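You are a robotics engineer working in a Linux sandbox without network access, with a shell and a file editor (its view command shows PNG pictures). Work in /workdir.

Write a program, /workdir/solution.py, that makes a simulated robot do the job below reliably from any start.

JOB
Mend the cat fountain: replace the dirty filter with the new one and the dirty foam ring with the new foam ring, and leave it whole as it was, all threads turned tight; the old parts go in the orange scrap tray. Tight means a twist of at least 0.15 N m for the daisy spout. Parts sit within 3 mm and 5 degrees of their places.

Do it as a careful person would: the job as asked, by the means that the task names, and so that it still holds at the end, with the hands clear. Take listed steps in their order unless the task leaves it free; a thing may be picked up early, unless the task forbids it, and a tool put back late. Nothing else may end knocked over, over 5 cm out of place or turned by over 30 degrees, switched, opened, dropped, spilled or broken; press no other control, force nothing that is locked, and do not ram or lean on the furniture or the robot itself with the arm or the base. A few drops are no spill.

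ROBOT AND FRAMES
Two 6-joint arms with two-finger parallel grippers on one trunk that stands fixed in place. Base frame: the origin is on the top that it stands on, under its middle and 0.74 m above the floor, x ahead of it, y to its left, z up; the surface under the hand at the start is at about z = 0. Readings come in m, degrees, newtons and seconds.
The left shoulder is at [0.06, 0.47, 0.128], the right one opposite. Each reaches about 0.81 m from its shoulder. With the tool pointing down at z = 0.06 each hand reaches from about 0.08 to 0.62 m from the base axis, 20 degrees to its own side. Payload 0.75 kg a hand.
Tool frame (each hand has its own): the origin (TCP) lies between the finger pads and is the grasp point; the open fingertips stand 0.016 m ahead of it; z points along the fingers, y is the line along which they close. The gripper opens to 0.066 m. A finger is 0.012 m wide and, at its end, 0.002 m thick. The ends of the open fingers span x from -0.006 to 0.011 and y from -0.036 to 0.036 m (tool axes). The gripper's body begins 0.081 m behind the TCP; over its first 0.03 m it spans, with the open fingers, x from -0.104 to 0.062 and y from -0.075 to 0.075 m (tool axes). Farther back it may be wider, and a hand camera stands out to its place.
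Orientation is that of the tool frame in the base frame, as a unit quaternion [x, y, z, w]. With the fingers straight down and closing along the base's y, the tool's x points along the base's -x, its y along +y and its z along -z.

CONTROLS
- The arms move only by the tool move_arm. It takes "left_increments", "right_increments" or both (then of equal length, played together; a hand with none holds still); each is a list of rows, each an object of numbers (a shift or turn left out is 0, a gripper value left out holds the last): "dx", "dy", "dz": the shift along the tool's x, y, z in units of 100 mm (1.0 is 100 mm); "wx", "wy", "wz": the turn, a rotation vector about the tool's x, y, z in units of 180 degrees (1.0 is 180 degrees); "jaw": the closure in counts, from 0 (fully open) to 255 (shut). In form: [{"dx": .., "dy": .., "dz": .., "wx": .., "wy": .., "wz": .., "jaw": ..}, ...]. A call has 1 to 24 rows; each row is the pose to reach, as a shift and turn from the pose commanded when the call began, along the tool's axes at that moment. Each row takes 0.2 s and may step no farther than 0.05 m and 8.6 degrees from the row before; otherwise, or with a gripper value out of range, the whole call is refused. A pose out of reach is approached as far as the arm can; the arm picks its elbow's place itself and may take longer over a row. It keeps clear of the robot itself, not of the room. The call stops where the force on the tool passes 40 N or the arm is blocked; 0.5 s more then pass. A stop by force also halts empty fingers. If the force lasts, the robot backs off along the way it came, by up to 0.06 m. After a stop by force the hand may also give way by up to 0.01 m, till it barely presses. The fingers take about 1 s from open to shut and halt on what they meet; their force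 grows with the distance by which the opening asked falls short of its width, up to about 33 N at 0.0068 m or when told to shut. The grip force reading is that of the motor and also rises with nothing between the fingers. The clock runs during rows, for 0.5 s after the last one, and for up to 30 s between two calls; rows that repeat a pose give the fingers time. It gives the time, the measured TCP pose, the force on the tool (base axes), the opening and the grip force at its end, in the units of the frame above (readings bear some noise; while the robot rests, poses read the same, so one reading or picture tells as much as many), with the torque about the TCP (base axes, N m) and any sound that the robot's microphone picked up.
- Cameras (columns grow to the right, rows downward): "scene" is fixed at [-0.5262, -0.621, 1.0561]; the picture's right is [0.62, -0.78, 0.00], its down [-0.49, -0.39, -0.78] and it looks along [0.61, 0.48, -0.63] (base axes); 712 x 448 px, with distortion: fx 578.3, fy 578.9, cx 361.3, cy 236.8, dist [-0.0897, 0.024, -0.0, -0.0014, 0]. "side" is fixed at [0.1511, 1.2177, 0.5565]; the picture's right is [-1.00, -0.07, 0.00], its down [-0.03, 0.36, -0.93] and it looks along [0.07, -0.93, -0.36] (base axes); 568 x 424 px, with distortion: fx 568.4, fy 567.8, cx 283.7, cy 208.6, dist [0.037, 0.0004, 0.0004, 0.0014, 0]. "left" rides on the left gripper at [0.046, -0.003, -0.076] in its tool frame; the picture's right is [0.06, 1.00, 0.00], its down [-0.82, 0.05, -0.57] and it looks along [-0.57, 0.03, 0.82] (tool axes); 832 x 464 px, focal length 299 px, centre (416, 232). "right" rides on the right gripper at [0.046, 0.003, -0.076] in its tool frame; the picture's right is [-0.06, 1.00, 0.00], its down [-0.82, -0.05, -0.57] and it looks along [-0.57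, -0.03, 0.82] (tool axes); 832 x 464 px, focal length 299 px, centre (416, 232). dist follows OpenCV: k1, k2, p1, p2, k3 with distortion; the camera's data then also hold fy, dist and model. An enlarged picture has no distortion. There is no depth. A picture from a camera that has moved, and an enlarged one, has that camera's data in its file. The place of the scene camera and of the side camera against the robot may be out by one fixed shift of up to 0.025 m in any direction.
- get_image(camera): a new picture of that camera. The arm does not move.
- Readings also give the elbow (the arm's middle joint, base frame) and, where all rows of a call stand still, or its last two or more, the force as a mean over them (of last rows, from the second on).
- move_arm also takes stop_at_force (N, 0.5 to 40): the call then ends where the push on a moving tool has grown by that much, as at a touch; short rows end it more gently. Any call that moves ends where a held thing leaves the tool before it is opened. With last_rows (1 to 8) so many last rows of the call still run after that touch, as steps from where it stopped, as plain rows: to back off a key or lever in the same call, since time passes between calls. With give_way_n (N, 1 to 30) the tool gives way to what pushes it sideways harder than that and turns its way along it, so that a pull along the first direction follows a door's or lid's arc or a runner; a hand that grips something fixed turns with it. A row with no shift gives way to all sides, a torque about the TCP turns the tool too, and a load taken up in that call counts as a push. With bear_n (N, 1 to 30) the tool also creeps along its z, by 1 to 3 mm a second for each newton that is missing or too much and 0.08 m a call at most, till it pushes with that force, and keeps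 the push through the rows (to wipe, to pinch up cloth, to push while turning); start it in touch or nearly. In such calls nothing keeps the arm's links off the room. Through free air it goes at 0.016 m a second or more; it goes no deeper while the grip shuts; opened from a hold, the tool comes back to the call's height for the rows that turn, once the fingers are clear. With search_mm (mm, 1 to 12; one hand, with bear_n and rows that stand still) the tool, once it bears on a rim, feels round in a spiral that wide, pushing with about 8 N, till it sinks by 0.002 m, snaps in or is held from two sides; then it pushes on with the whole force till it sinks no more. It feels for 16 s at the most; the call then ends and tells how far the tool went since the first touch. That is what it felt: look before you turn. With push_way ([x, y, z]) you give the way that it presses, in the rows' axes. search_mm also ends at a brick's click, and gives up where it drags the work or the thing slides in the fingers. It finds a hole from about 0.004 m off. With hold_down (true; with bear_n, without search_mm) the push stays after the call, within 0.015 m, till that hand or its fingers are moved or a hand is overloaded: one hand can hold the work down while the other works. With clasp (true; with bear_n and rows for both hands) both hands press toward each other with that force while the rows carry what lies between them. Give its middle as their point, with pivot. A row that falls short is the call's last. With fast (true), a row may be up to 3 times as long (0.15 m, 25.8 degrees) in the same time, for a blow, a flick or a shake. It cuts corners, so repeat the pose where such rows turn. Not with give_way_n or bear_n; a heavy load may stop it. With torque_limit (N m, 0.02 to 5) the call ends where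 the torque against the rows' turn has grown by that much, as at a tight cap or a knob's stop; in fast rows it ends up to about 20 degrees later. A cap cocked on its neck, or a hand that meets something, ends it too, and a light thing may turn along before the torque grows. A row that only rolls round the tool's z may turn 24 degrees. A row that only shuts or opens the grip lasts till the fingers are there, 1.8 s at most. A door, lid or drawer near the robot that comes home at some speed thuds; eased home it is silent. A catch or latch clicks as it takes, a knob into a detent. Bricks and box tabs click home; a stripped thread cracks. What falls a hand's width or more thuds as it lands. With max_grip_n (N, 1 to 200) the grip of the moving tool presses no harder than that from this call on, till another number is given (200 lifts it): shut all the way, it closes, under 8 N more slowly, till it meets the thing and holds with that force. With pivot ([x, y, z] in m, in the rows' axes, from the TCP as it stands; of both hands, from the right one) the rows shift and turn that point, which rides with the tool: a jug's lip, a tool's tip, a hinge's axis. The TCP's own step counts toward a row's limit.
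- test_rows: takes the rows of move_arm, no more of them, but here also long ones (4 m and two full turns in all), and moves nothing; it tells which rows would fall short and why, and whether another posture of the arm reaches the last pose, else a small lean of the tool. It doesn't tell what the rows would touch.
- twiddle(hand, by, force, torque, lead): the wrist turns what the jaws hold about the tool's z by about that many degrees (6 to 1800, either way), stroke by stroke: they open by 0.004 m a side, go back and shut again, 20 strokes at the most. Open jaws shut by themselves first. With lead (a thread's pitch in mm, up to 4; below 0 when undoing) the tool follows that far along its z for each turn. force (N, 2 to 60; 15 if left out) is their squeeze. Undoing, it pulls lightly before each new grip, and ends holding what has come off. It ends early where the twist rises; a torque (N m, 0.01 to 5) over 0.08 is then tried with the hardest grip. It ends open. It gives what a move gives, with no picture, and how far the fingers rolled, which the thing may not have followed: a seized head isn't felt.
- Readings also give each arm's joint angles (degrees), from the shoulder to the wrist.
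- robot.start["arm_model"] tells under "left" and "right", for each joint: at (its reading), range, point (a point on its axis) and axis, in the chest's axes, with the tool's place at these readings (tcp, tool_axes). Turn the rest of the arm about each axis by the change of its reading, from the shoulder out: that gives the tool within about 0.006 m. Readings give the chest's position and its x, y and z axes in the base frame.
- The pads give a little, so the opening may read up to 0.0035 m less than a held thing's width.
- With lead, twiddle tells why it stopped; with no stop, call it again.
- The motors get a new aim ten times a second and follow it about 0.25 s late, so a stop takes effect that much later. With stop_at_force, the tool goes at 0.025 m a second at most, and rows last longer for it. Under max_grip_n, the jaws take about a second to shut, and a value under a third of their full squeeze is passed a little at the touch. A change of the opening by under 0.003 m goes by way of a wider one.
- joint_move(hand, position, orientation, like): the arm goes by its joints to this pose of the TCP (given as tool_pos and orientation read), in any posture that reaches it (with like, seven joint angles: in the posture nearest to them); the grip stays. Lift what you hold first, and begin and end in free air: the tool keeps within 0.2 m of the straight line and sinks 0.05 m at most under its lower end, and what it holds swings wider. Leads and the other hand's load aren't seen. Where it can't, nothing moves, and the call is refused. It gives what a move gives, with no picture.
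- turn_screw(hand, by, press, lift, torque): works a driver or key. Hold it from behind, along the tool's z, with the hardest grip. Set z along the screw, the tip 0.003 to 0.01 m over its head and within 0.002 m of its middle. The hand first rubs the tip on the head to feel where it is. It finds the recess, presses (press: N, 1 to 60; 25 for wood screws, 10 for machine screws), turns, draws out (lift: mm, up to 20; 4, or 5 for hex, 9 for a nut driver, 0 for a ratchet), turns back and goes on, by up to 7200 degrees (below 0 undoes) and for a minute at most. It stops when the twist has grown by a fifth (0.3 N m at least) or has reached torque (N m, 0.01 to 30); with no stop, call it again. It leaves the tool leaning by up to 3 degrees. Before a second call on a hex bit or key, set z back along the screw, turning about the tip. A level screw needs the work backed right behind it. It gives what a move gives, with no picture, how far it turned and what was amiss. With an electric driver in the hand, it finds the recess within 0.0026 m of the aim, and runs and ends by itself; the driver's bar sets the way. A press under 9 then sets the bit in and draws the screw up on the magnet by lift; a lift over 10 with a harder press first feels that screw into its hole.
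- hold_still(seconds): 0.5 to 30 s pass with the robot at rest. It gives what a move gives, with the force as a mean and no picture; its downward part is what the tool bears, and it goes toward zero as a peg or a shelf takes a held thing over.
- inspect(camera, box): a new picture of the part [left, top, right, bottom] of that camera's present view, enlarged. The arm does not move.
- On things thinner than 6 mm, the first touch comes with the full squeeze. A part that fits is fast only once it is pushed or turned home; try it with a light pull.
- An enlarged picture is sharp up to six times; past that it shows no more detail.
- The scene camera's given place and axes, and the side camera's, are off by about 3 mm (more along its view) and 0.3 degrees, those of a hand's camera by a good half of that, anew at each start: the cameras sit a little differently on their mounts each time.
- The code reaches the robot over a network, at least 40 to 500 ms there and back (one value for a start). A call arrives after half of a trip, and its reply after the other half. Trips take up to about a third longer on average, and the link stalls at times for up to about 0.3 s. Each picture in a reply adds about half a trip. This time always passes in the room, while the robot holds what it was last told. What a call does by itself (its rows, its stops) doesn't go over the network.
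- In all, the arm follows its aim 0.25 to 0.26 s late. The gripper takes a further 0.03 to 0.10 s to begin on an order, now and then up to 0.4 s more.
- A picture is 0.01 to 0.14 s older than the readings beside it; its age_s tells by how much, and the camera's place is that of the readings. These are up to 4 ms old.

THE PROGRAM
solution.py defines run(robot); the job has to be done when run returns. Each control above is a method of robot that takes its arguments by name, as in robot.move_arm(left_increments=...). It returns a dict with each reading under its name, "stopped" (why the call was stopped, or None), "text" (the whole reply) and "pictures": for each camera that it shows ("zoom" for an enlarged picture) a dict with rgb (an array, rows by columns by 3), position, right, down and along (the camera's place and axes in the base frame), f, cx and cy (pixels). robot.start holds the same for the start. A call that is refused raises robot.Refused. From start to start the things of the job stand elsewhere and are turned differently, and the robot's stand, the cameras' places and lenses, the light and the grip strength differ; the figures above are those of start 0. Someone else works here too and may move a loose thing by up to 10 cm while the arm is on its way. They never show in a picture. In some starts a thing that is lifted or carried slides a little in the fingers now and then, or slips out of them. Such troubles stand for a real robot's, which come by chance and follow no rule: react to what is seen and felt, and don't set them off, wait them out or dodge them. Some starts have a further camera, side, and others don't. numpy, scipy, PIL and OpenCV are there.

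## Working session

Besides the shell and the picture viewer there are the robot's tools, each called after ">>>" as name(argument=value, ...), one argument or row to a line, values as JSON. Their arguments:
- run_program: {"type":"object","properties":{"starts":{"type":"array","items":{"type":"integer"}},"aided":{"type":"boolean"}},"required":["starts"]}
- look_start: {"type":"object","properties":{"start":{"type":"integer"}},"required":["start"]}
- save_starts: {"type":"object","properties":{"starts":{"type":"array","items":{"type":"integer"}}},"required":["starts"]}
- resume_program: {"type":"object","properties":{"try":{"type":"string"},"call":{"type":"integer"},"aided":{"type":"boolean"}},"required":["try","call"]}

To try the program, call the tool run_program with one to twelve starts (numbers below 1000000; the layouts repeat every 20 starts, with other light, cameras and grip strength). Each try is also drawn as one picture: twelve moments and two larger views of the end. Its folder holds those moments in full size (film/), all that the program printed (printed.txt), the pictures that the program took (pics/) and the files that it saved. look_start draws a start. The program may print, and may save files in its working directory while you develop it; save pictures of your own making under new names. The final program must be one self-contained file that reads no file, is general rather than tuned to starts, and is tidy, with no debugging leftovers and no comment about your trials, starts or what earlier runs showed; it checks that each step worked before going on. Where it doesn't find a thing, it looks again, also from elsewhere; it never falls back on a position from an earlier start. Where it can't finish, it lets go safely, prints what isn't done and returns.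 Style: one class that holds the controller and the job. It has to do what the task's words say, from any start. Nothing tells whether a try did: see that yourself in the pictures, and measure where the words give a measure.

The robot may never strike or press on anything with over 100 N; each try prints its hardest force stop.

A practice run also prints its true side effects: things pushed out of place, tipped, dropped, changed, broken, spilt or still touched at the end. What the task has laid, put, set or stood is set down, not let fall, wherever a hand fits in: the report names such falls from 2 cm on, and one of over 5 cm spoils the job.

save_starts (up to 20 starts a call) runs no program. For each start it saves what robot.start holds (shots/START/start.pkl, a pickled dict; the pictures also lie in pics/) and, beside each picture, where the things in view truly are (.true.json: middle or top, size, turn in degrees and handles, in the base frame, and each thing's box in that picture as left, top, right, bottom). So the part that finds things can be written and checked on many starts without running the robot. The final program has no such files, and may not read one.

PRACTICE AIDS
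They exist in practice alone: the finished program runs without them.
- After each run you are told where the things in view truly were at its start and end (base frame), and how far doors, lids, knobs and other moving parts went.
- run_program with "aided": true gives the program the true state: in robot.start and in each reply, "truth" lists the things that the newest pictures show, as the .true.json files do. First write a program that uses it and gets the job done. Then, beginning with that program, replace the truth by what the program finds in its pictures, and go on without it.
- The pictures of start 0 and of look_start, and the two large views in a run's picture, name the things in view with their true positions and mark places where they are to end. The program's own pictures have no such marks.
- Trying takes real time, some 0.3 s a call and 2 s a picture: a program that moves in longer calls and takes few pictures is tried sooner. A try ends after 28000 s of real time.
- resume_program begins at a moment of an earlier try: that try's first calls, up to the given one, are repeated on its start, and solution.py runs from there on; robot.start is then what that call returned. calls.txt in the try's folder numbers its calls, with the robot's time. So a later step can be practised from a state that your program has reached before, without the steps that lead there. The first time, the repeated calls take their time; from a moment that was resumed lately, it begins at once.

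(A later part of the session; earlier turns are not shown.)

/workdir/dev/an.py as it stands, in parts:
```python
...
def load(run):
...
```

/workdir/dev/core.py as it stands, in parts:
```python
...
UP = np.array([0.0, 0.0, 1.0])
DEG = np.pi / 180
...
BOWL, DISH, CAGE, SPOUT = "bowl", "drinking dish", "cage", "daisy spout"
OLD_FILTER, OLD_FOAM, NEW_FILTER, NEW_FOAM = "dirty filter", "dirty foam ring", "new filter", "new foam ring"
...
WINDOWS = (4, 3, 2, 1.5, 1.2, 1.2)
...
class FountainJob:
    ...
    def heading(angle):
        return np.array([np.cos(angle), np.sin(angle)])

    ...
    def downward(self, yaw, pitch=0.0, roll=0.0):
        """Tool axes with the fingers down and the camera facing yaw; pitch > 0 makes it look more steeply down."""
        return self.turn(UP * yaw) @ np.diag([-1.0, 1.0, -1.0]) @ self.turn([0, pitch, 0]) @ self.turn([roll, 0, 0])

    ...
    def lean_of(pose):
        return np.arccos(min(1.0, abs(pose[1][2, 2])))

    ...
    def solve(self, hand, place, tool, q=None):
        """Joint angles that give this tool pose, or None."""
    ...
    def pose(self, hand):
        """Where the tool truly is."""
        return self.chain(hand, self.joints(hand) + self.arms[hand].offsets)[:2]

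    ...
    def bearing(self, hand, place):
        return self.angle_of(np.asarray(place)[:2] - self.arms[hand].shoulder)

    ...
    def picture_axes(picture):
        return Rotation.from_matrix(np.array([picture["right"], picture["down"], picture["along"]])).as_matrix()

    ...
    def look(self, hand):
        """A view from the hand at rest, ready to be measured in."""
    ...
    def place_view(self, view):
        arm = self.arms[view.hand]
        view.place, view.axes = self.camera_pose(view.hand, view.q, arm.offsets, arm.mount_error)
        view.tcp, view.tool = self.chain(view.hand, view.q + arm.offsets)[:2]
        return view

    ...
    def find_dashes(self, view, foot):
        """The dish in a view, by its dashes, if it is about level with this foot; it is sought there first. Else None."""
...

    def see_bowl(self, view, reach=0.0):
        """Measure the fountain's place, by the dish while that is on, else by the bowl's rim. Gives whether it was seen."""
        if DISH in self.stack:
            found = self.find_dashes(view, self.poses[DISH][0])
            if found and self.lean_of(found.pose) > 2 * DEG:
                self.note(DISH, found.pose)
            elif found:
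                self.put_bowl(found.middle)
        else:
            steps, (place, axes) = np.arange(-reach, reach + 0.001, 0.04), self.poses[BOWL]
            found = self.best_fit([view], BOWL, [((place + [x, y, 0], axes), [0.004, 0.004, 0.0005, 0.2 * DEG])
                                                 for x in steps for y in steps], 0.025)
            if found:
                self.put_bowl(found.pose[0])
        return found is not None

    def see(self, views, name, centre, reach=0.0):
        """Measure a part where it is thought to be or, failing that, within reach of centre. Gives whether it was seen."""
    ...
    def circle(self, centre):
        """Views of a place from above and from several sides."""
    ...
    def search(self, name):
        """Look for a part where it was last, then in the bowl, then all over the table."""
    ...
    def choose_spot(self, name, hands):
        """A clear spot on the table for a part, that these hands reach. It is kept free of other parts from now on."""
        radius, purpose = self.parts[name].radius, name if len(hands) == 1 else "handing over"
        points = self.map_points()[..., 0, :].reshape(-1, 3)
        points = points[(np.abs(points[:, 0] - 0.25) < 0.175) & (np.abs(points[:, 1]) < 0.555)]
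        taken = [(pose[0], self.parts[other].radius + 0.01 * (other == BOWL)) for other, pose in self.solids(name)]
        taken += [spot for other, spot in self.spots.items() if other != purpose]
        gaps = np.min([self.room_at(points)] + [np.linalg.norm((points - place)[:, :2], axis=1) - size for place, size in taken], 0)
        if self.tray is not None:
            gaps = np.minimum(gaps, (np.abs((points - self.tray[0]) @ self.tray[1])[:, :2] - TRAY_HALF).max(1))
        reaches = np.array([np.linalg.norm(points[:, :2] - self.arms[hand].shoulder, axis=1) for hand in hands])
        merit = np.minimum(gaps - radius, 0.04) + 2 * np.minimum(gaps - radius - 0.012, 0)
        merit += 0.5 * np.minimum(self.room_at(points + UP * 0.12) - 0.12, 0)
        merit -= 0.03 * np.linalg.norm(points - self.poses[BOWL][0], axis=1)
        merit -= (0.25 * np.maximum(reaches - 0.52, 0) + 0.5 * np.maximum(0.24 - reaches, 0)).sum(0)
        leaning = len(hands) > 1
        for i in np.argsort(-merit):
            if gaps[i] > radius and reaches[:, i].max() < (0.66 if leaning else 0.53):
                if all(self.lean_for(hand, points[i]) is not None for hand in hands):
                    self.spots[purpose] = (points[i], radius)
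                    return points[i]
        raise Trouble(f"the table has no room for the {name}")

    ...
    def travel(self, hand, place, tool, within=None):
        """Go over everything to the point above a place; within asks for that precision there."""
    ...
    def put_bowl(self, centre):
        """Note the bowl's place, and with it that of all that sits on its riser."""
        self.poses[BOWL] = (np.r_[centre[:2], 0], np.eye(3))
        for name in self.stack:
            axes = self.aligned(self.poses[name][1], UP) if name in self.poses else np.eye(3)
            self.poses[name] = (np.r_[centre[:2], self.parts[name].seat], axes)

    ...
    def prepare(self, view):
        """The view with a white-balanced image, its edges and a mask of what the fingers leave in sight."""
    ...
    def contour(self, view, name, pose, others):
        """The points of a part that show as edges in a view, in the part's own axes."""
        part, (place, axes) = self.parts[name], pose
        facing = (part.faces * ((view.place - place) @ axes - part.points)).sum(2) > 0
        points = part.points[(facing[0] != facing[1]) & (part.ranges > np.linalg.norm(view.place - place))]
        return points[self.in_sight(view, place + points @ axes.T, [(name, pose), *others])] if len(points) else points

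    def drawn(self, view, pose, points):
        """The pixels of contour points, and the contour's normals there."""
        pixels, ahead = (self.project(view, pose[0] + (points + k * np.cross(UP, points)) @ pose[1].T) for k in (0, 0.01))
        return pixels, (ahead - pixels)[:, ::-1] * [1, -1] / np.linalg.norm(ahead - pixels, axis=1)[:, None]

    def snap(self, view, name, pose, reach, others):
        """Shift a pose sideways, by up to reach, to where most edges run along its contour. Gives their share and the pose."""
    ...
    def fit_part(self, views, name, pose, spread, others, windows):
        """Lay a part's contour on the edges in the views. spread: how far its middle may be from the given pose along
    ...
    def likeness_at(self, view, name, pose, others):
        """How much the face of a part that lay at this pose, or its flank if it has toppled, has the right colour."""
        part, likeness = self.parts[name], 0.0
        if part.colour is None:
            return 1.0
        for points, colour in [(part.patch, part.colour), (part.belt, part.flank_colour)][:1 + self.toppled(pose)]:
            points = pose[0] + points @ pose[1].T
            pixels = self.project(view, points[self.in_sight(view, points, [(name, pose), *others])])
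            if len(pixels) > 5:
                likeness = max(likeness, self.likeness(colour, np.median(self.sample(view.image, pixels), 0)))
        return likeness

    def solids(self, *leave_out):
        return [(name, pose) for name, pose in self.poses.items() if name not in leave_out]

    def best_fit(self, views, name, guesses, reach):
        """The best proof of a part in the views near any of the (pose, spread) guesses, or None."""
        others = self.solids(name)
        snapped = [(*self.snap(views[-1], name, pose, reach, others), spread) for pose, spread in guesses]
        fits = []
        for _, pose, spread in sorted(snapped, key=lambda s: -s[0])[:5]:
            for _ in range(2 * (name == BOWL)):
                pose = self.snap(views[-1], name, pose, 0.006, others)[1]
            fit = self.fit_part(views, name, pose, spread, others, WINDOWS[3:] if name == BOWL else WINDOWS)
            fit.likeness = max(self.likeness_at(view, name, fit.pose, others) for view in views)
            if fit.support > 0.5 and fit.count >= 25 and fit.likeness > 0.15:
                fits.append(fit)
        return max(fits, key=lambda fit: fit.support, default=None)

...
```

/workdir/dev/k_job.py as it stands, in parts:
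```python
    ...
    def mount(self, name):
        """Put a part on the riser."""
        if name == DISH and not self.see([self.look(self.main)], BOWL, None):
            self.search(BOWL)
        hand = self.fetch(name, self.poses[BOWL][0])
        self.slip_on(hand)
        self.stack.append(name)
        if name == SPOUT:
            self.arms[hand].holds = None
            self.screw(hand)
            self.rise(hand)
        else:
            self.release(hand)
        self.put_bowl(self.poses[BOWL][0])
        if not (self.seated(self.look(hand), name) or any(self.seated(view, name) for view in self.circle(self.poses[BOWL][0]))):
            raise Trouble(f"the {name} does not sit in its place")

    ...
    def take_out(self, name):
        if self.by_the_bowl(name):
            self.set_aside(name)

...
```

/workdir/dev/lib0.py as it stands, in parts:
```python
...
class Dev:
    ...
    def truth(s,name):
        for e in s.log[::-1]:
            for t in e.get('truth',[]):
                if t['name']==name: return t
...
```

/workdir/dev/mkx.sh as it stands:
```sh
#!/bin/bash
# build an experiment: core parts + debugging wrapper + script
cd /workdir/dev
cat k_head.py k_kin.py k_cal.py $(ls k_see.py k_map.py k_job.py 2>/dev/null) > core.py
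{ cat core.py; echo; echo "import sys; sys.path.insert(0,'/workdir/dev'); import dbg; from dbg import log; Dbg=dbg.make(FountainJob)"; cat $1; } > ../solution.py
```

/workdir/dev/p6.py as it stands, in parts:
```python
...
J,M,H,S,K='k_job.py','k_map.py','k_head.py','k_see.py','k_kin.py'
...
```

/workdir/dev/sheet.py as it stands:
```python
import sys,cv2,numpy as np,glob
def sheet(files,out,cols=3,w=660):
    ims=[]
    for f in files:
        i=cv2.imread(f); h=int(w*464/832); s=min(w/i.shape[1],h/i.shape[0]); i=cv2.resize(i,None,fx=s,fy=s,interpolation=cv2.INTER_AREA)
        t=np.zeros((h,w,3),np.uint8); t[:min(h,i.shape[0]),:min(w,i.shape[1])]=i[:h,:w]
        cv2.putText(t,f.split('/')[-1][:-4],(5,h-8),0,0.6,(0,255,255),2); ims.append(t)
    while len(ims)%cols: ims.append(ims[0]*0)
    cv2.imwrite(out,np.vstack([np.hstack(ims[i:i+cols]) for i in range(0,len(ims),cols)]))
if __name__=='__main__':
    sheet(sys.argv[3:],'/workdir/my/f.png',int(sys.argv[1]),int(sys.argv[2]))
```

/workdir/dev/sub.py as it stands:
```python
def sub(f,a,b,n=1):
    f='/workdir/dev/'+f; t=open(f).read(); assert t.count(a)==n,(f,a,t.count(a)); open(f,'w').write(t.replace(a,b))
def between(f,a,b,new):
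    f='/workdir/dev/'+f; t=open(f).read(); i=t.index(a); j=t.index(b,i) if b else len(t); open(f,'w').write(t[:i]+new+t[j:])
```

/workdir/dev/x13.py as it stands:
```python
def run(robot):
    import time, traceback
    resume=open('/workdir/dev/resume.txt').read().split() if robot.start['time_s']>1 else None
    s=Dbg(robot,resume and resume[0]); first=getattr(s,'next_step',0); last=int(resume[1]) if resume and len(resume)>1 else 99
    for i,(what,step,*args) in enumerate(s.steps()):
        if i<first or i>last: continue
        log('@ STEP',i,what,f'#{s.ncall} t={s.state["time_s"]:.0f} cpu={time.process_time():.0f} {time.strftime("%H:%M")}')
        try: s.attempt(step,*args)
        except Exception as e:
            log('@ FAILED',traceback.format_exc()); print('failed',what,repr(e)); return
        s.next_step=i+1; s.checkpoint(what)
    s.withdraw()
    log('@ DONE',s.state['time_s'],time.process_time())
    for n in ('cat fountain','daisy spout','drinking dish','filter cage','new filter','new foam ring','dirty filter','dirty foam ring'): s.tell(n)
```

```bash
cd /workdir/dev; cat > rp.py <<'E'
"""replay saved pictures of a clean run with the calibration of a debug run on the same start"""
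import sys,glob,json,pickle,numpy as np,cv2
from types import SimpleNamespace
sys.path.insert(0,'/workdir/dev')
from core import *
def job(ck):
    s=FountainJob(SimpleNamespace(start=pickle.load(open('/workdir/shots/0/start.pkl','rb')))); s.__dict__.update(pickle.load(open(ck,'rb'))); return s
def view(s,run,n,gap=0.066):
    f=glob.glob(f'/workdir/runs/{run}/pics/{n:03d}_*.json')[0]; hand=f.split('_')[-1][:-5]; p={k:np.array(v) for k,v in json.load(open(f)).items()}
    seat,axes=s.arms[hand].mount; tool=s.picture_axes(p).T@axes; q=s.solve(hand,p['position']-tool@seat,tool)
    return s.prepare(s.place_view(SimpleNamespace(hand=hand,q=q,rgb=cv2.imread(f[:-4]+'png')[:,:,::-1].copy(),f=float(p['f']),centre=np.array([p['cx'],p['cy']])-0.5,gap=gap)))
def show(s,tag,f): print(tag,f and ((f.pose[0]*1e3).round(1),'lean %.1f'%np.degrees(s.lean_of(f.pose)),np.degrees(f.pose[1][:2,2]).round(1),'%.2f'%getattr(f,'support',0),getattr(f,'count',0)))
E
cat > t33.py <<'E'
from rp import *
s=job('/workdir/runs/044_start402/ck581.pkl'); R='043_start402'
def top(n,name,stack):
    s.stack=stack
    for k in (NEW_FOAM,NEW_FILTER,CAGE,DISH): s.poses.pop(k,None)
    s.put_bowl(s.poses[BOWL][0]); v=view(s,R,n); print(n,'bowl',s.see([v],BOWL,None,0.04),(s.poses[BOWL][0]*1e3).round(1))
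    seat=s.poses[name][0]
    show(s,name,s.best_fit([v],name,[((seat+UP*r,np.eye(3)),[0.001,0.001,0.003,3*DEG]) for r in (0,.006,.012)],0.003))
top(559,NEW_FOAM,[NEW_FOAM]);top(615,NEW_FILTER,[NEW_FOAM,NEW_FILTER]);top(675,CAGE,[NEW_FOAM,NEW_FILTER,CAGE]);top(677,CAGE,[NEW_FOAM,NEW_FILTER,CAGE])
b=s.poses[BOWL][0]
for n in (700,725,747,826,851,875,899,922,995): show(s,f'{n} held',s.find_dashes(view(s,R,n,.039),b+UP*.108))
for n in (774,777,780,784,787,946,949,952,977): show(s,n,s.find_dashes(view(s,R,n),b+UP*.064))
import os; print(sorted(x for x in os.listdir(f'/workdir/runs/{R}/pics') if len(x.split('_')[0])>3 and 'png' in x))
E
python t33.py
```

```text
559 bowl True [ 261.7 -134.9    0. ]
new foam ring (array([ 264.5, -131.2,   29.3]), 'lean 1.8', array([-0.9, -1.6]), '0.94', 70)
615 bowl True [ 261.4 -135.4    0. ]
new filter (array([ 264.7, -131.4,   48.1]), 'lean 1.7', array([-0.8, -1.4]), '0.89', 62)
675 bowl True [ 260.  -130.9    0. ]
cage (array([ 264.6, -131.3,   33.4]), 'lean 0.2', array([-0.1,  0.2]), '0.87', 188)
677 bowl True [ 259.9 -130.8    0. ]
cage (array([ 264.6, -131.2,   33.3]), 'lean 0.1', array([-0. , -0.1]), '0.85', 193)
700 held (array([ 261.5, -131.8,  109.8]), 'lean 0.3', array([-0.3,  0.1]), '0.00', 0)
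725 held (array([ 259.5, -130.6,  108.7]), 'lean 1.3', array([ 1.3, -0. ]), '0.00', 0)
747 held (array([ 260.5, -129.8,  109.1]), 'lean 0.2', array([0.2, 0. ]), '0.00', 0)
826 held (array([ 262.9, -128.4,  107.3]), 'lean 0.3', array([-0.1,  0.3]), '0.00', 0)
851 held (array([ 262.8, -127.3,  109.7]), 'lean 1.0', array([-0., -1.]), '0.00', 0)
875 held (array([ 263.2, -126. ,  109.2]), 'lean 1.6', array([ 0.1, -1.5]), '0.00', 0)
899 held (array([ 263.4, -126.9,  110.1]), 'lean 0.6', array([-0.5, -0.4]), '0.00', 0)
922 held (array([ 262.9, -127.5,  109.5]), 'lean 0.5', array([-0.4, -0.2]), '0.00', 0)
995 held (array([ 264.2, -127.4,  108.7]), 'lean 0.1', array([0.1, 0.1]), '0.00', 0)
774 (array([ 261.3, -129. ,   67.4]), 'lean 1.9', array([ 1.4, -1.3]), '0.00', 0)
777 (array([ 261.1, -129. ,   67.2]), 'lean 2.0', array([ 1.5, -1.3]), '0.00', 0)
780 (array([ 261.3, -128.9,   67.1]), 'lean 1.9', array([ 1.5, -1.2]), '0.00', 0)
784 (array([ 261.2, -129.2,   67. ]), 'lean 1.9', array([ 1.4, -1.3]), '0.00', 0)
787 (array([ 261.3, -129.3,   67.2]), 'lean 2.0', array([ 1.6, -1.2]), '0.00', 0)
946 (array([ 264.6, -127. ,   67.9]), 'lean 2.2', array([-0.7, -2.1]), '0.00', 0)
949 (array([ 264.3, -127.1,   67.5]), 'lean 2.2', array([-0.6, -2.1]), '0.00', 0)
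952 (array([ 264.8, -126.8,   67.5]), 'lean 2.1', array([-0.6, -2. ]), '0.00', 0)
977 (array([ 264.5, -126.9,   67.7]), 'lean 2.2', array([-0.7, -2.1]), '0.00', 0)
['1023_right.png', '1027_right.png', '1032_right.png', '1041_right.png', '1046_right.png', '1077_right.png', '1094_right.png', '1112_right.png', '1130_right.png']
```

```bash
cd /workdir; ls -d runs/*/v | wc -l; ls -d runs/*/v | cut -d/ -f2 | cut -c1-3 | uniq -c | tr '\n' ' '; ls runs/041_start306/v | wc -l; cat > dev/t34.py <<'E'
import glob,re,numpy as np,sys
for d in sorted(sum([glob.glob(f'/workdir/runs/{r}_*') for r in sys.argv[1:]],[])):
    rows=[];hand=None;n=None;fit=None
    try: L=open(d+'/dbg.txt').read().split('\n')
    except: continue
    for i,l in enumerate(L):
        m=re.match(r'#(\d+) look (\w+)',l)
        if m: n,hand=int(m[1]),m[2]
        m=re.match(r'  ~ see (\w+) bowl .* err \[(.*?)\]',l)
        if m:
            f=re.search(r'fit bowl.*sup ([\d.]+) n (\d+)',L[i-1])
            rows.append((n,hand,m[1]=='True',np.array(m[2].split(),float)[:2],f and (f[1],f[2])))
    out=[];cnt=0
    for h in('left','right'):
        R=[r for r in rows if r[1]==h and r[2]]
        if not R: continue
        med=np.median([r[3] for r in R],0); cnt+=sum(1 for r in R if r[4])
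        out+=[(r[0],h[0],(r[3]-med).round(1).tolist(),r[4]) for r in R if np.linalg.norm(r[3]-med)>2]
    print(d[14:],cnt,'unseen',[r[0] for r in rows if not r[2]],out[:6])
E
python dev/t34.py 036 038 039 040 041 044 | cut -c1-330
```

```text
122
      1 005       1 007       1 008       1 009       1 010       1 012       1 013       1 014       9 015       3 018       1 019       1 020       1 021      12 022       1 023       1 024      12 025       1 027       1 028       1 029      12 030       1 031       1 032      12 033      12 035       4 036       4 038       1 039       1 040      12 041       8 042       2 044 186
036_start202 0 unseen [] []
036_start213 0 unseen [] []
036_start248 0 unseen [] []
036_start257 0 unseen [] []
038_start107 0 unseen [] []
038_start303 0 unseen [] []
038_start310 0 unseen [] []
038_start317 0 unseen [] []
039_start303 0 unseen [] []
040_start303 0 unseen [] []
041_start306 9 unseen [] []
041_start308 16 unseen [] []
041_start314 8 unseen [] []
041_start315 7 unseen [] []
041_start317 11 unseen [] []
041_start318 8 unseen [] []
041_start320 8 unseen [] []
041_start321 8 unseen [] []
041_start325 8 unseen [] []
041_start328 19 unseen [] [(597, 'l', [-1.2, -1.8], ('0.57', '40'))]
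041_start329 10 unseen [] []
041_start333 8 unseen [] []
044_start402 8 unseen [] [(411, 'r', [-1.3, -3.1], ('0.62', '43'))]
044_start403 9 unseen [] []
```

```bash
cd /workdir/dev; cat > t35.py <<'E'
from rp import *
s=job('/workdir/runs/044_start402/ck581.pkl'); R='043_start402'; b0=s.poses[BOWL][0].copy()
ims=[]
for n,stack in((559,[NEW_FOAM]),(675,[NEW_FOAM,NEW_FILTER,CAGE])):
    s.stack=stack
    for k in (NEW_FOAM,NEW_FILTER,CAGE): s.poses.pop(k,None)
    s.put_bowl(b0); v=view(s,R,n); sp=[0.004, 0.004, 0.0005, 0.2 * DEG]
    f=s.best_fit([v],BOWL,[(s.poses[BOWL],sp)],0.025); show(s,'best',f)
    g=s.fit_part([v],BOWL,(np.array([.2646,-.1313,0]),np.eye(3)),sp,s.solids(BOWL),WINDOWS[3:]); show(s,'from true',g)
    print(s.snap(v,BOWL,s.poses[BOWL],0.025,s.solids(BOWL)), s.snap(v,BOWL,g.pose,0.0001,s.solids(BOWL))[0])
    im=cv2.resize(v.rgb[:300,150:700,::-1],None,fx=3,fy=3,interpolation=cv2.INTER_CUBIC)
    for fit,c in((f,(0,0,255)),(g,(0,255,0))):
        for u in s.drawn(v,fit.pose,s.contour(v,BOWL,fit.pose,s.solids(BOWL)))[0]: cv2.circle(im,tuple(((u+.5-[150,0])*3).astype(int)),2,c,-1)
    ims.append(im)
cv2.imwrite('/workdir/my/f.png',np.vstack(ims))
E
python t35.py
```

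```text
best (array([ 2.617e+02, -1.349e+02, -2.000e-01]), 'lean 0.0', array([ 0., -0.]), '0.75', 54)
from true (array([ 2.639e+02, -1.318e+02,  1.000e-01]), 'lean 0.0', array([-0., -0.]), '0.98', 54)
(np.float32(0.81936747), (array([ 2.62728937e-01, -1.33817539e-01,  1.38777878e-17]), array([[1., 0., 0.],
       [0., 1., 0.],
       [0., 0., 1.]]))) 0.8155308
best (array([ 2.639e+02, -1.315e+02, -1.000e-01]), 'lean 0.0', array([0., 0.]), '0.98', 56)
from true (array([ 2.639e+02, -1.315e+02, -1.000e-01]), 'lean 0.0', array([0., 0.]), '0.98', 56)
(np.float32(0.8414013), (array([ 2.64068202e-01, -1.31463215e-01,  1.38777878e-17]), array([[1., 0., 0.],
       [0., 1., 0.],
       [0., 0., 1.]]))) 0.84910303
```

View /workdir/my/f.png

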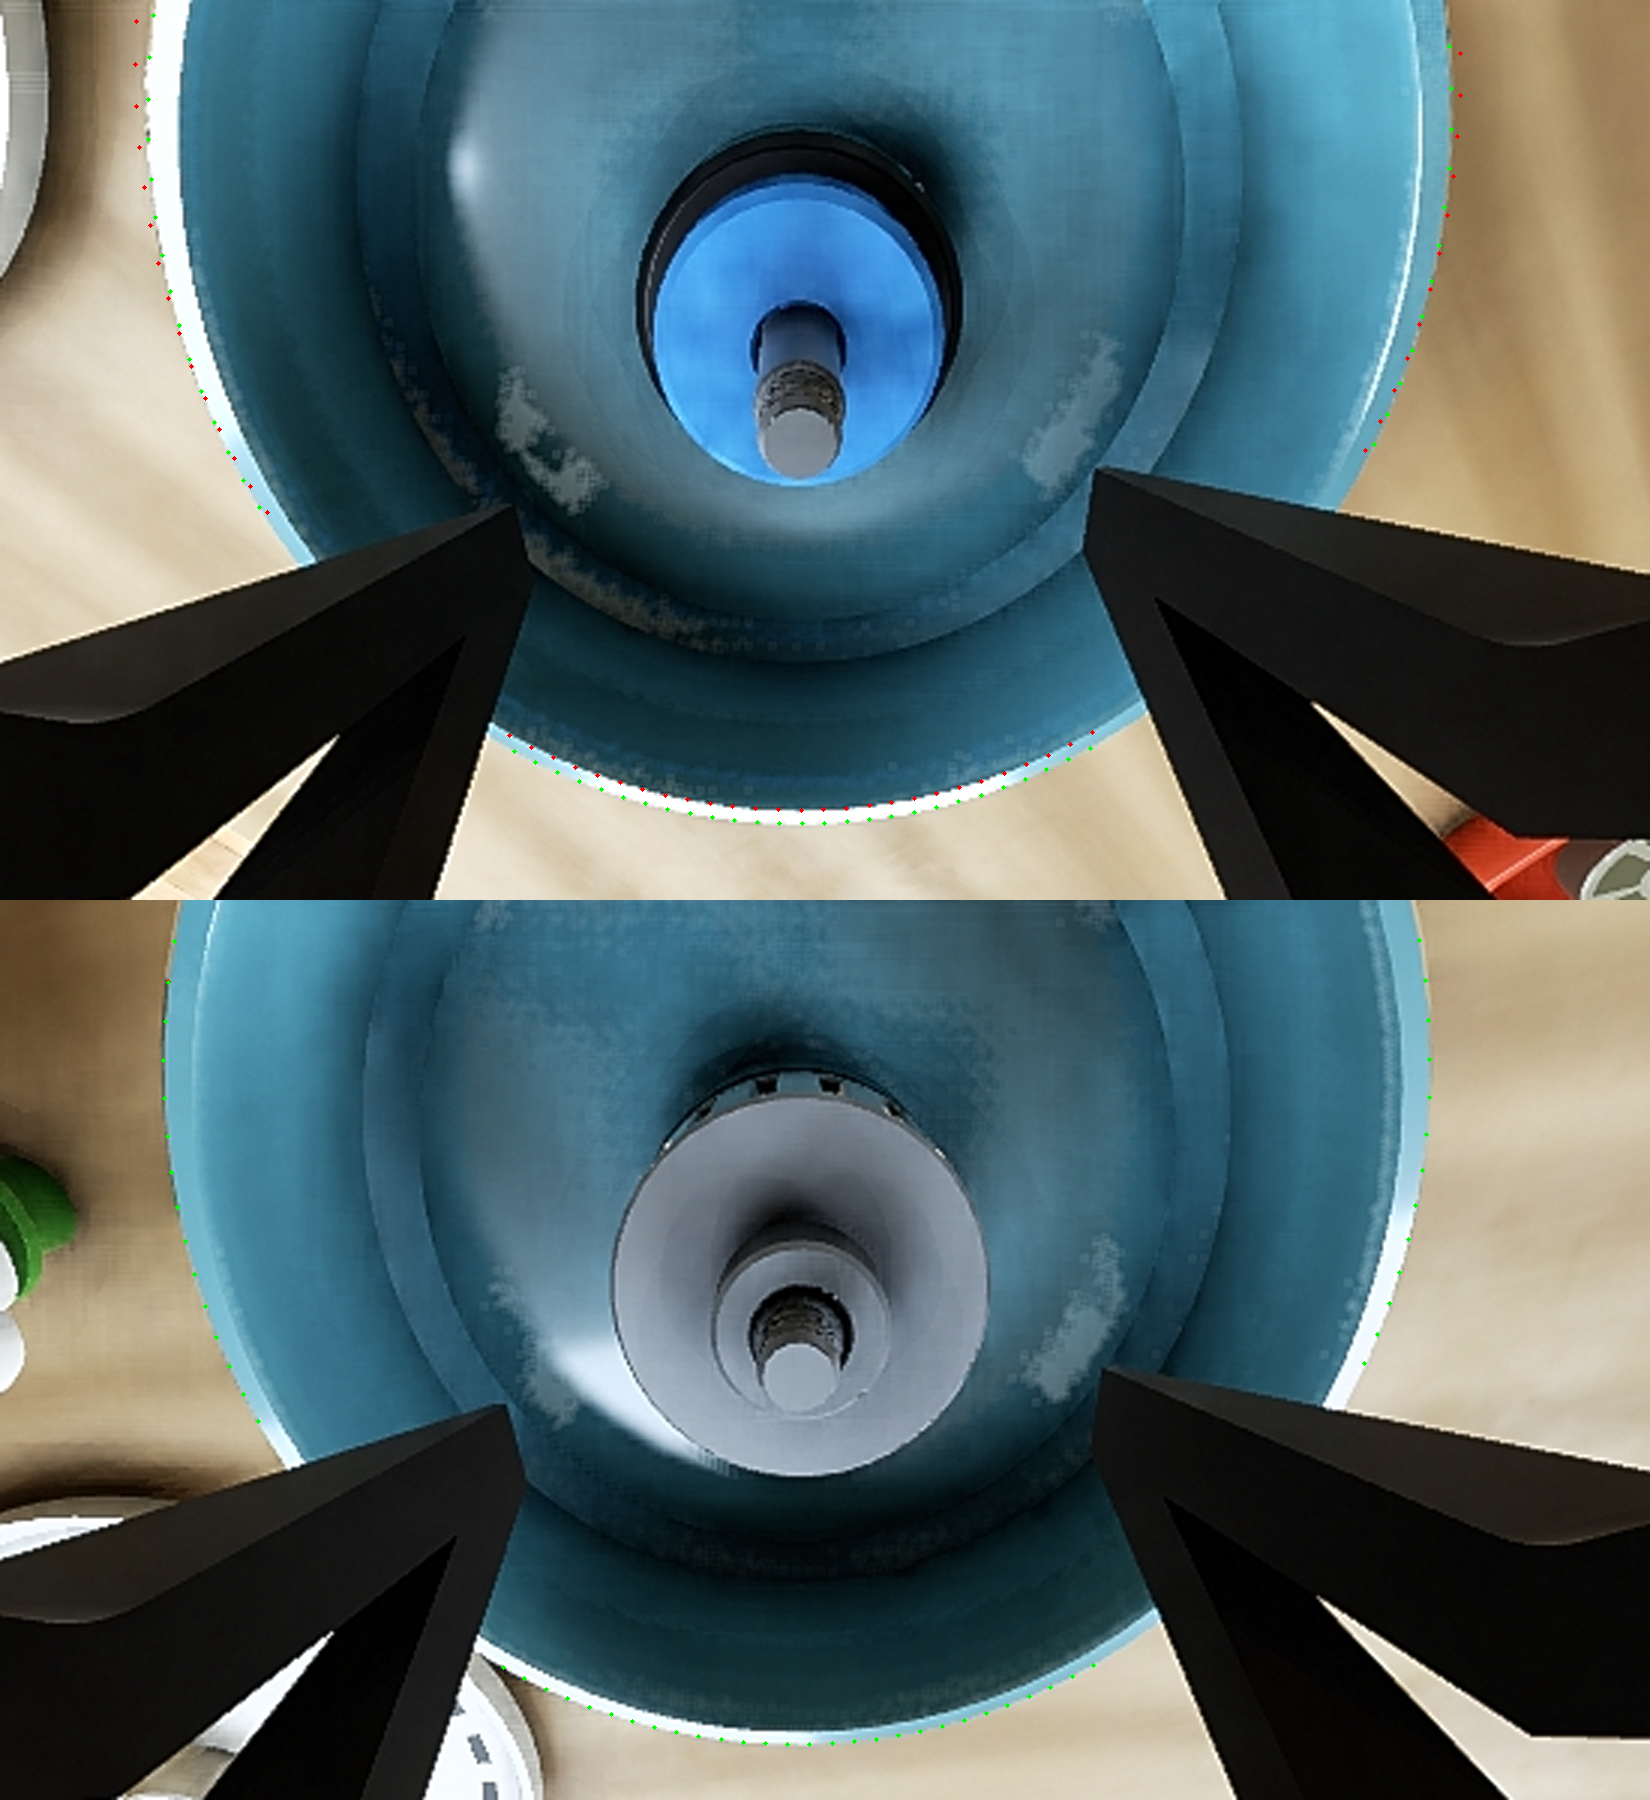

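```bash
cd /workdir/dev; cp core.py core_old.py; cat > p8.py <<'E'
from sub import *
sub('k_job.py','''            steps, (place, axes) = np.arange(-reach, reach + 0.001, 0.04), self.poses[BOWL]
            found = self.best_fit([view], BOWL, [((place + [x, y, 0], axes), [0.004, 0.004, 0.0005, 0.2 * DEG])
                                                 for x in steps for y in steps], 0.025)
            if found:''','''            found = self.find_rim(view, reach)
            if found:''')
sub('k_job.py','''    def see_bowl(self, view, reach=0.0):''','''    def find_rim(self, view, reach):
        """The open bowl in a view, within reach of its last place, or None.
        The rim's inner edge can pass for the outer one, so the fit is also begun a rim's width to all sides."""
        steps, (place, axes) = np.arange(-reach, reach + 0.001, 0.04), self.poses[BOWL]
        spread, others = [0.004, 0.004, 0.0005, 0.2 * DEG], self.solids(BOWL)
        snapped = [self.snap(view, BOWL, (place + [x, y, 0], axes), 0.025, others) for x in steps for y in steps]
        for _ in range(2):
            snapped = [self.snap(view, BOWL, pose, 0.006, others) for _, pose in sorted(snapped, key=lambda s: -s[0])[:5]]
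        likeliest = max(snapped, key=lambda s: s[0])[1][0]
        starts = [place] + [pose[0] for _, pose in snapped]
        starts += [likeliest + np.r_[0.004 * self.heading(angle * DEG), 0] for angle in range(0, 360, 30)]
        fits = [self.fit_part([view], BOWL, (start, axes), spread, others, WINDOWS[2:]) for start in starts]
        return max((fit for fit in fits if fit.support > 0.5 and fit.count >= 25), key=lambda fit: fit.support, default=None)

    def see_bowl(self, view, reach=0.0):''')
sub('k_see.py','''            for _ in range(2 * (name == BOWL)):
                pose = self.snap(views[-1], name, pose, 0.006, others)[1]
            fit = self.fit_part(views, name, pose, spread, others, WINDOWS[3:] if name == BOWL else WINDOWS)
''','''            fit = self.fit_part(views, name, pose, spread, others, WINDOWS)
''')
sub('k_see.py','''        if part.colour is None:
            return 1.0
''','')
sub('k_map.py','(np.abs(points[:, 1]) < 0.555)]','(np.abs(points[:, 1]) < 0.52 - radius / 2)]')
E
python p8.py; ./mkx.sh x13.py; cat > t36.py <<'E'
import glob,re,sys,pickle,time,importlib,numpy as np,cv2
from types import SimpleNamespace
mods=[importlib.import_module(m) for m in ('core_old','core')]
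st=pickle.load(open('/workdir/shots/0/start.pkl','rb')); S=[m.FountainJob(SimpleNamespace(start=st)) for m in mods]
rng=np.random.default_rng(0); res=[]; T=[0,0]
TN={'cat fountain':'bowl','filter cage':'cage'}
for d in sorted(sum([glob.glob(f'/workdir/runs/{r}_*') for r in sys.argv[1:]],[])):
    rows=[]; L=open(d+'/dbg.txt').read().split('\n')
    for i,l in enumerate(L):
        m=re.match(r'#(\d+) look (\w+)',l)
        if m: n,hand=int(m[1]),m[2]
        m=re.match(r'  ~ see (\w+) bowl .* err \[(.*?)\]',l)
        if m and m[1]=='True': rows.append((n,hand,np.array(m[2].split(),float)[:2],'fit bowl' in L[i-1]))
    for n,h,e,rim in rows:
        if not rim: continue
        med=np.r_[np.median([r[2] for r in rows if r[1]==h],0),0]
        v=SimpleNamespace(**pickle.load(open(f'{d}/v/{n:03d}.pkl','rb')),rgb=cv2.imread(f'{d}/v/{n:03d}.png')[:,:,::-1].copy()); v=S[0].prepare(v)
        P={TN.get(k,k):(np.r_[t['centre'][:2],t['foot_top_z'][0]]+med,np.eye(3)) for k,t in v.truth.items() if TN.get(k,k) in S[0].parts}
        true=P['bowl'][0]*[1,1,0]
        for sc,reach in((0.001,0),(0.005,0),(0.03,0.08)):
            off=np.r_[rng.normal(0,sc,2),0]; out=[]
            for k,s in enumerate(S):
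                s.poses=dict(P); s.stack=[x for x in P if x!='bowl' and np.linalg.norm(P[x][0]-true-[0,0,s.parts[x].seat])<0.005 and x not in('drinking dish','daisy spout')]
                s.put_bowl(true+off); t=time.time(); ok=s.see([v],'bowl',None,reach); T[k]+=time.time()-t
                out.append(np.linalg.norm(s.poses['bowl'][0]-true)*1e3 if ok else np.nan)
            res.append((sc,*out))
            if not out[1]<2: print(d[14:],n,sc,np.round(out,1))
res=np.array(res)
for sc in np.unique(res[:,0]):
    r=res[res[:,0]==sc,1:]; print(sc,len(r),'unseen',np.isnan(r).sum(0),'>2mm',(r>2).sum(0),'median',np.nanmedian(r,0).round(2))
print(np.array(T)/len(res))
E
timeout 560 python t36.py 041 044 035 | tail -40
```

```text
044_start402 545 0.001 [nan nan]
044_start402 545 0.005 [nan nan]
044_start402 545 0.03 [nan nan]
044_start402 581 0.001 [nan nan]
044_start402 581 0.005 [nan nan]
044_start402 581 0.03 [nan nan]
044_start402 583 0.001 [nan nan]
044_start402 583 0.005 [nan nan]
044_start402 583 0.03 [nan nan]
044_start403 449 0.001 [nan nan]
044_start403 449 0.005 [nan nan]
044_start403 449 0.03 [nan nan]
044_start403 489 0.001 [nan nan]
044_start403 489 0.005 [nan nan]
044_start403 489 0.03 [nan nan]
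044_start403 513 0.001 [nan nan]
044_start403 513 0.005 [nan nan]
044_start403 513 0.03 [nan nan]
044_start403 547 0.001 [nan nan]
044_start403 547 0.005 [nan nan]
044_start403 547 0.03 [nan nan]
044_start403 570 0.001 [nan nan]
044_start403 570 0.005 [nan nan]
044_start403 570 0.03 [nan nan]
044_start403 601 0.001 [nan nan]
044_start403 601 0.005 [nan nan]
044_start403 601 0.03 [nan nan]
044_start403 633 0.001 [nan nan]
044_start403 633 0.005 [nan nan]
044_start403 633 0.03 [nan nan]
044_start403 671 0.001 [nan nan]
044_start403 671 0.005 [nan nan]
044_start403 671 0.03 [nan nan]
044_start403 673 0.001 [nan nan]
044_start403 673 0.005 [nan nan]
044_start403 673 0.03 [nan nan]
0.001 275 unseen [275 275] >2mm [0 0] median [nan nan]
0.005 275 unseen [275 275] >2mm [0 0] median [nan nan]
0.03 275 unseen [275 275] >2mm [0 0] median [nan nan]
[0.01930782 0.03852759]/workdir/dev/t36.py:30: RuntimeWarning: All-NaN slice encountered
  r=res[res[:,0]==sc,1:]; print(sc,len(r),'unseen',np.isnan(r).sum(0),'>2mm',(r>2).sum(0),'median',np.nanmedian(r,0).round(2))
```

```bash
cd /workdir/dev; sed -i 's/if r\[1\]==h\],0),0\]/if r[1]==h],0),0]\/1000/' t36.py; timeout 570 python t36.py 041 044 035 | tail -22
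```

```text
035_start205 691 0.03 [0.4 3.5]
035_start208 428 0.005 [13.3 10.8]
035_start212 672 0.005 [nan nan]
035_start228 517 0.03 [10.1 10.2]
041_start321 582 0.005 [nan nan]
041_start328 460 0.03 [8.1 3.9]
041_start328 514 0.005 [11. 11.]
041_start328 543 0.03 [10.5  8.4]
041_start328 737 0.03 [0.3 7.1]
041_start329 513 0.03 [139.6 140.3]
044_start402 491 0.03 [nan nan]
044_start403 489 0.03 [0.2 6.4]
0.001 275 unseen [0 0] >2mm [3 0] median [0.44 0.41]
0.005 275 unseen [2 2] >2mm [14  2] median [0.45 0.44]
0.03 275 unseen [3 1] >2mm [36  7] median [0.51 0.45]
[0.03315659 0.15683299]
```

```bash
cd /workdir/dev; cat > p9.py <<'E'
from sub import *
between('k_job.py','''        likeliest = max(snapped''','''    def see_bowl(''','''        starts = [place] + [pose[0] for _, pose in snapped]
        for _ in range(3):
            fits = [self.fit_part([view], BOWL, (start * [1, 1, 0], axes), spread, others, WINDOWS[2:]) for start in starts]
            best = max(fits, key=lambda fit: fit.support * (fit.count >= 25))
            starts = [best.pose[0]] + [best.pose[0] + np.r_[0.004 * self.heading(turn * DEG), 0] for turn in range(0, 360, 45)]
        return best if best.support > 0.5 and best.count >= 25 else None

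''')
E
python p9.py; ./mkx.sh x13.py; timeout 570 python t36.py 041 044 035 | tail -22
```

```text
035_start208 428 0.005 [13.3 13.9]
035_start228 517 0.03 [10.1 10.1]
041_start328 514 0.005 [11. 11.]
041_start328 543 0.03 [10.5 10.5]
041_start328 1130 0.03 [0.5 4.8]
041_start329 476 0.03 [nan nan]
041_start329 513 0.03 [139.6 141.3]
0.001 275 unseen [0 0] >2mm [3 0] median [0.44 0.42]
0.005 275 unseen [2 0] >2mm [14  2] median [0.45 0.42]
0.03 275 unseen [3 1] >2mm [36  4] median [0.51 0.42]
[0.0328264  0.21090486]
```

```bash
cd /workdir/dev; python - <<'E'
t=open('t36.py').read()
t=t.replace("rng=np","_f=S[1].find_rim; last=[None]; sup=[]\ndef fr(*a):\n    last[0]=_f(*a); return last[0]\nS[1].find_rim=fr\nrng=np")
t=t.replace("np.round(out,1))","np.round(out,1),last[0] and (round(last[0].support,2),last[0].count))\n            else: sup.append((last[0].support,last[0].count))")
t+="print(np.percentile(sup,[0,1,3,10,50],axis=0).round(2))\n"
open('t36.py','w').write(t)
E
timeout 570 python t36.py 041 044 035 | tail -22
```

```text
035_start208 428 0.005 [13.3 13.9] (np.float64(0.53), 52)
035_start228 517 0.03 [10.1 10.1] (np.float64(0.55), 39)
041_start328 514 0.005 [11. 11.] (np.float64(0.57), 37)
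041_start328 543 0.03 [10.5 10.5] (np.float64(0.53), 42)
041_start328 1130 0.03 [0.5 4.8] (np.float64(0.65), 54)
041_start329 476 0.03 [nan nan] None
041_start329 513 0.03 [139.6 141.3] (np.float64(0.58), 40)
0.001 275 unseen [0 0] >2mm [3 0] median [0.44 0.42]
0.005 275 unseen [2 0] >2mm [14  2] median [0.45 0.42]
0.03 275 unseen [3 1] >2mm [36  4] median [0.51 0.42]
[0.02697082 0.17783175]
[[ 0.63 26.  ]
 [ 0.8  36.  ]
 [ 0.83 42.  ]
 [ 0.9  46.  ]
 [ 0.95 55.  ]]
```

```bash
cd /workdir/dev; cat > p10.py <<'E'
from sub import *
sub('k_job.py','return best if best.support > 0.5 and','return best if best.support > 0.6 and')
sub('k_job.py','''        """Put a part on the riser."""
        if name == DISH and not self.see([self.look(self.main)], BOWL, None):
            self.search(BOWL)
''','''        """Put a part on the riser. The dish hides the bowl, which is therefore measured before the dish is taken."""
        if name == DISH:
            self.take_out(DISH)
            self.travel(self.main, self.poses[BOWL][0], self.downward(self.bearing(self.main, self.poses[BOWL][0])))
            if not self.see([self.look(self.main)], BOWL, None):
                self.search(BOWL)
''')
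E
python p10.py; ./mkx.sh x13.py; python t33.py | head -8; cat > t37.py <<'E'
from rp import *
s=job('/workdir/runs/044_start402/ck581.pkl'); R='043_start402'; s.stack=[]
for k in (NEW_FOAM,NEW_FILTER,CAGE): s.poses.pop(k,None)
v=view(s,R,466,0.052); show(s,'466',s.find_rim(v,0))
s.poses[NEW_FOAM]=(v.tcp-UP*0.02,np.eye(3)); show(s,'466',s.find_rim(v,0))
E
python t37.py; cd ..;  R=runs/043_start402/pics; python dev/sheet.py 3 620 $R/{454,462,466}_right.png
```

```text
559 bowl True [ 263.9 -131.8    0. ]
new foam ring (array([ 264.5, -131.2,   29.2]), 'lean 1.6', array([-0.7, -1.4]), '0.91', 81)
615 bowl True [ 263.7 -132.3    0. ]
new filter (array([ 264.8, -131.3,   48. ]), 'lean 0.8', array([-0.6, -0.5]), '0.90', 69)
675 bowl True [ 264.  -131.5    0. ]
cage (array([ 264.7, -131.2,   33.2]), 'lean 0.2', array([-0.2, -0. ]), '0.87', 195)
677 bowl True [ 264.  -131.5    0. ]
cage (array([ 264.6, -131.2,   33.2]), 'lean 0.2', array([-0.2, -0.1]), '0.86', 195)
466 (array([ 264. , -132.4,    0. ]), 'lean 0.0', array([-0.,  0.]), '0.60', 44)
466 (array([ 263.9, -132.5,    0. ]), 'lean 0.0', array([-0.,  0.]), '0.98', 25)
```

View /workdir/my/f.png

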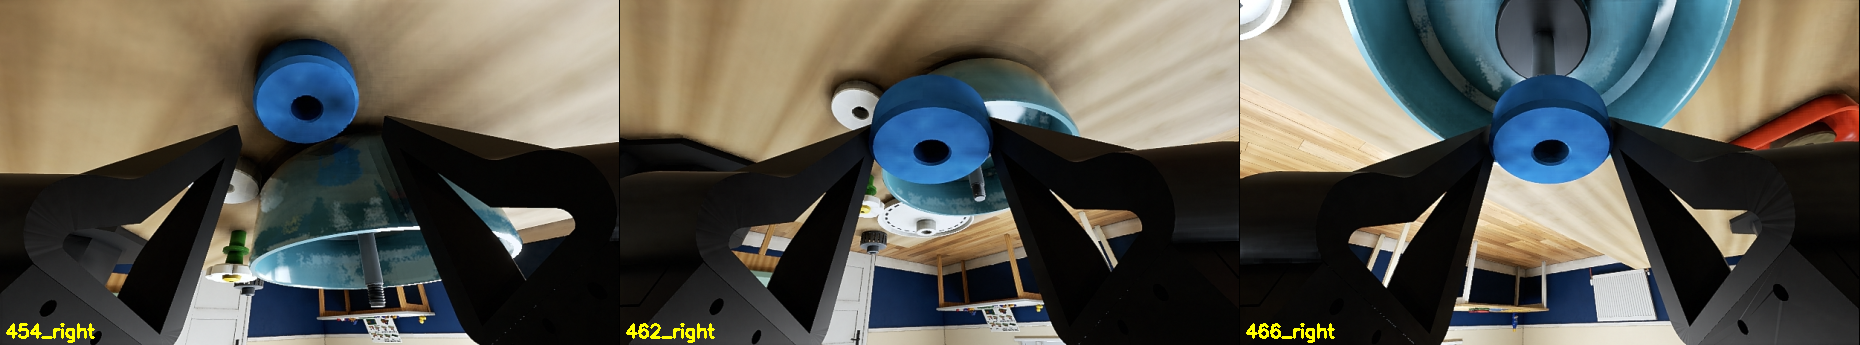

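```bash
cd /workdir/dev; python - <<'E'
from sub import *
sub('k_job.py','fit.support * (fit.count >= 25))','fit.support * (fit.count >= 20))')
sub('k_job.py','best.support > 0.6 and best.count >= 25','best.support > 0.6 and best.count >= 20')
E
./mkx.sh x13.py; timeout 500 python t36.py 041 044 035 | tail -14; cd ..; python dev/sheet.py 8 240 $(ls runs/043_start403/pics/*_{left,right}.png | sort -t/ -k4 -n | tail -n +29)
```

```text
035_start228 517 0.03 [10.1  nan] None
041_start328 514 0.005 [11. nan] None
041_start328 1130 0.03 [0.5 4.8] (np.float64(0.65), 54)
041_start329 476 0.03 [nan nan] None
041_start329 513 0.03 [139.6   nan] None
0.001 275 unseen [0 0] >2mm [3 0] median [0.44 0.42]
0.005 275 unseen [2 2] >2mm [14  0] median [0.45 0.41]
0.03 275 unseen [3 3] >2mm [36  1] median [0.51 0.41]
[0.03351223 0.21856929]
[[ 0.63 26.  ]
 [ 0.8  36.  ]
 [ 0.82 42.  ]
 [ 0.9  46.  ]
 [ 0.95 55.  ]]
```

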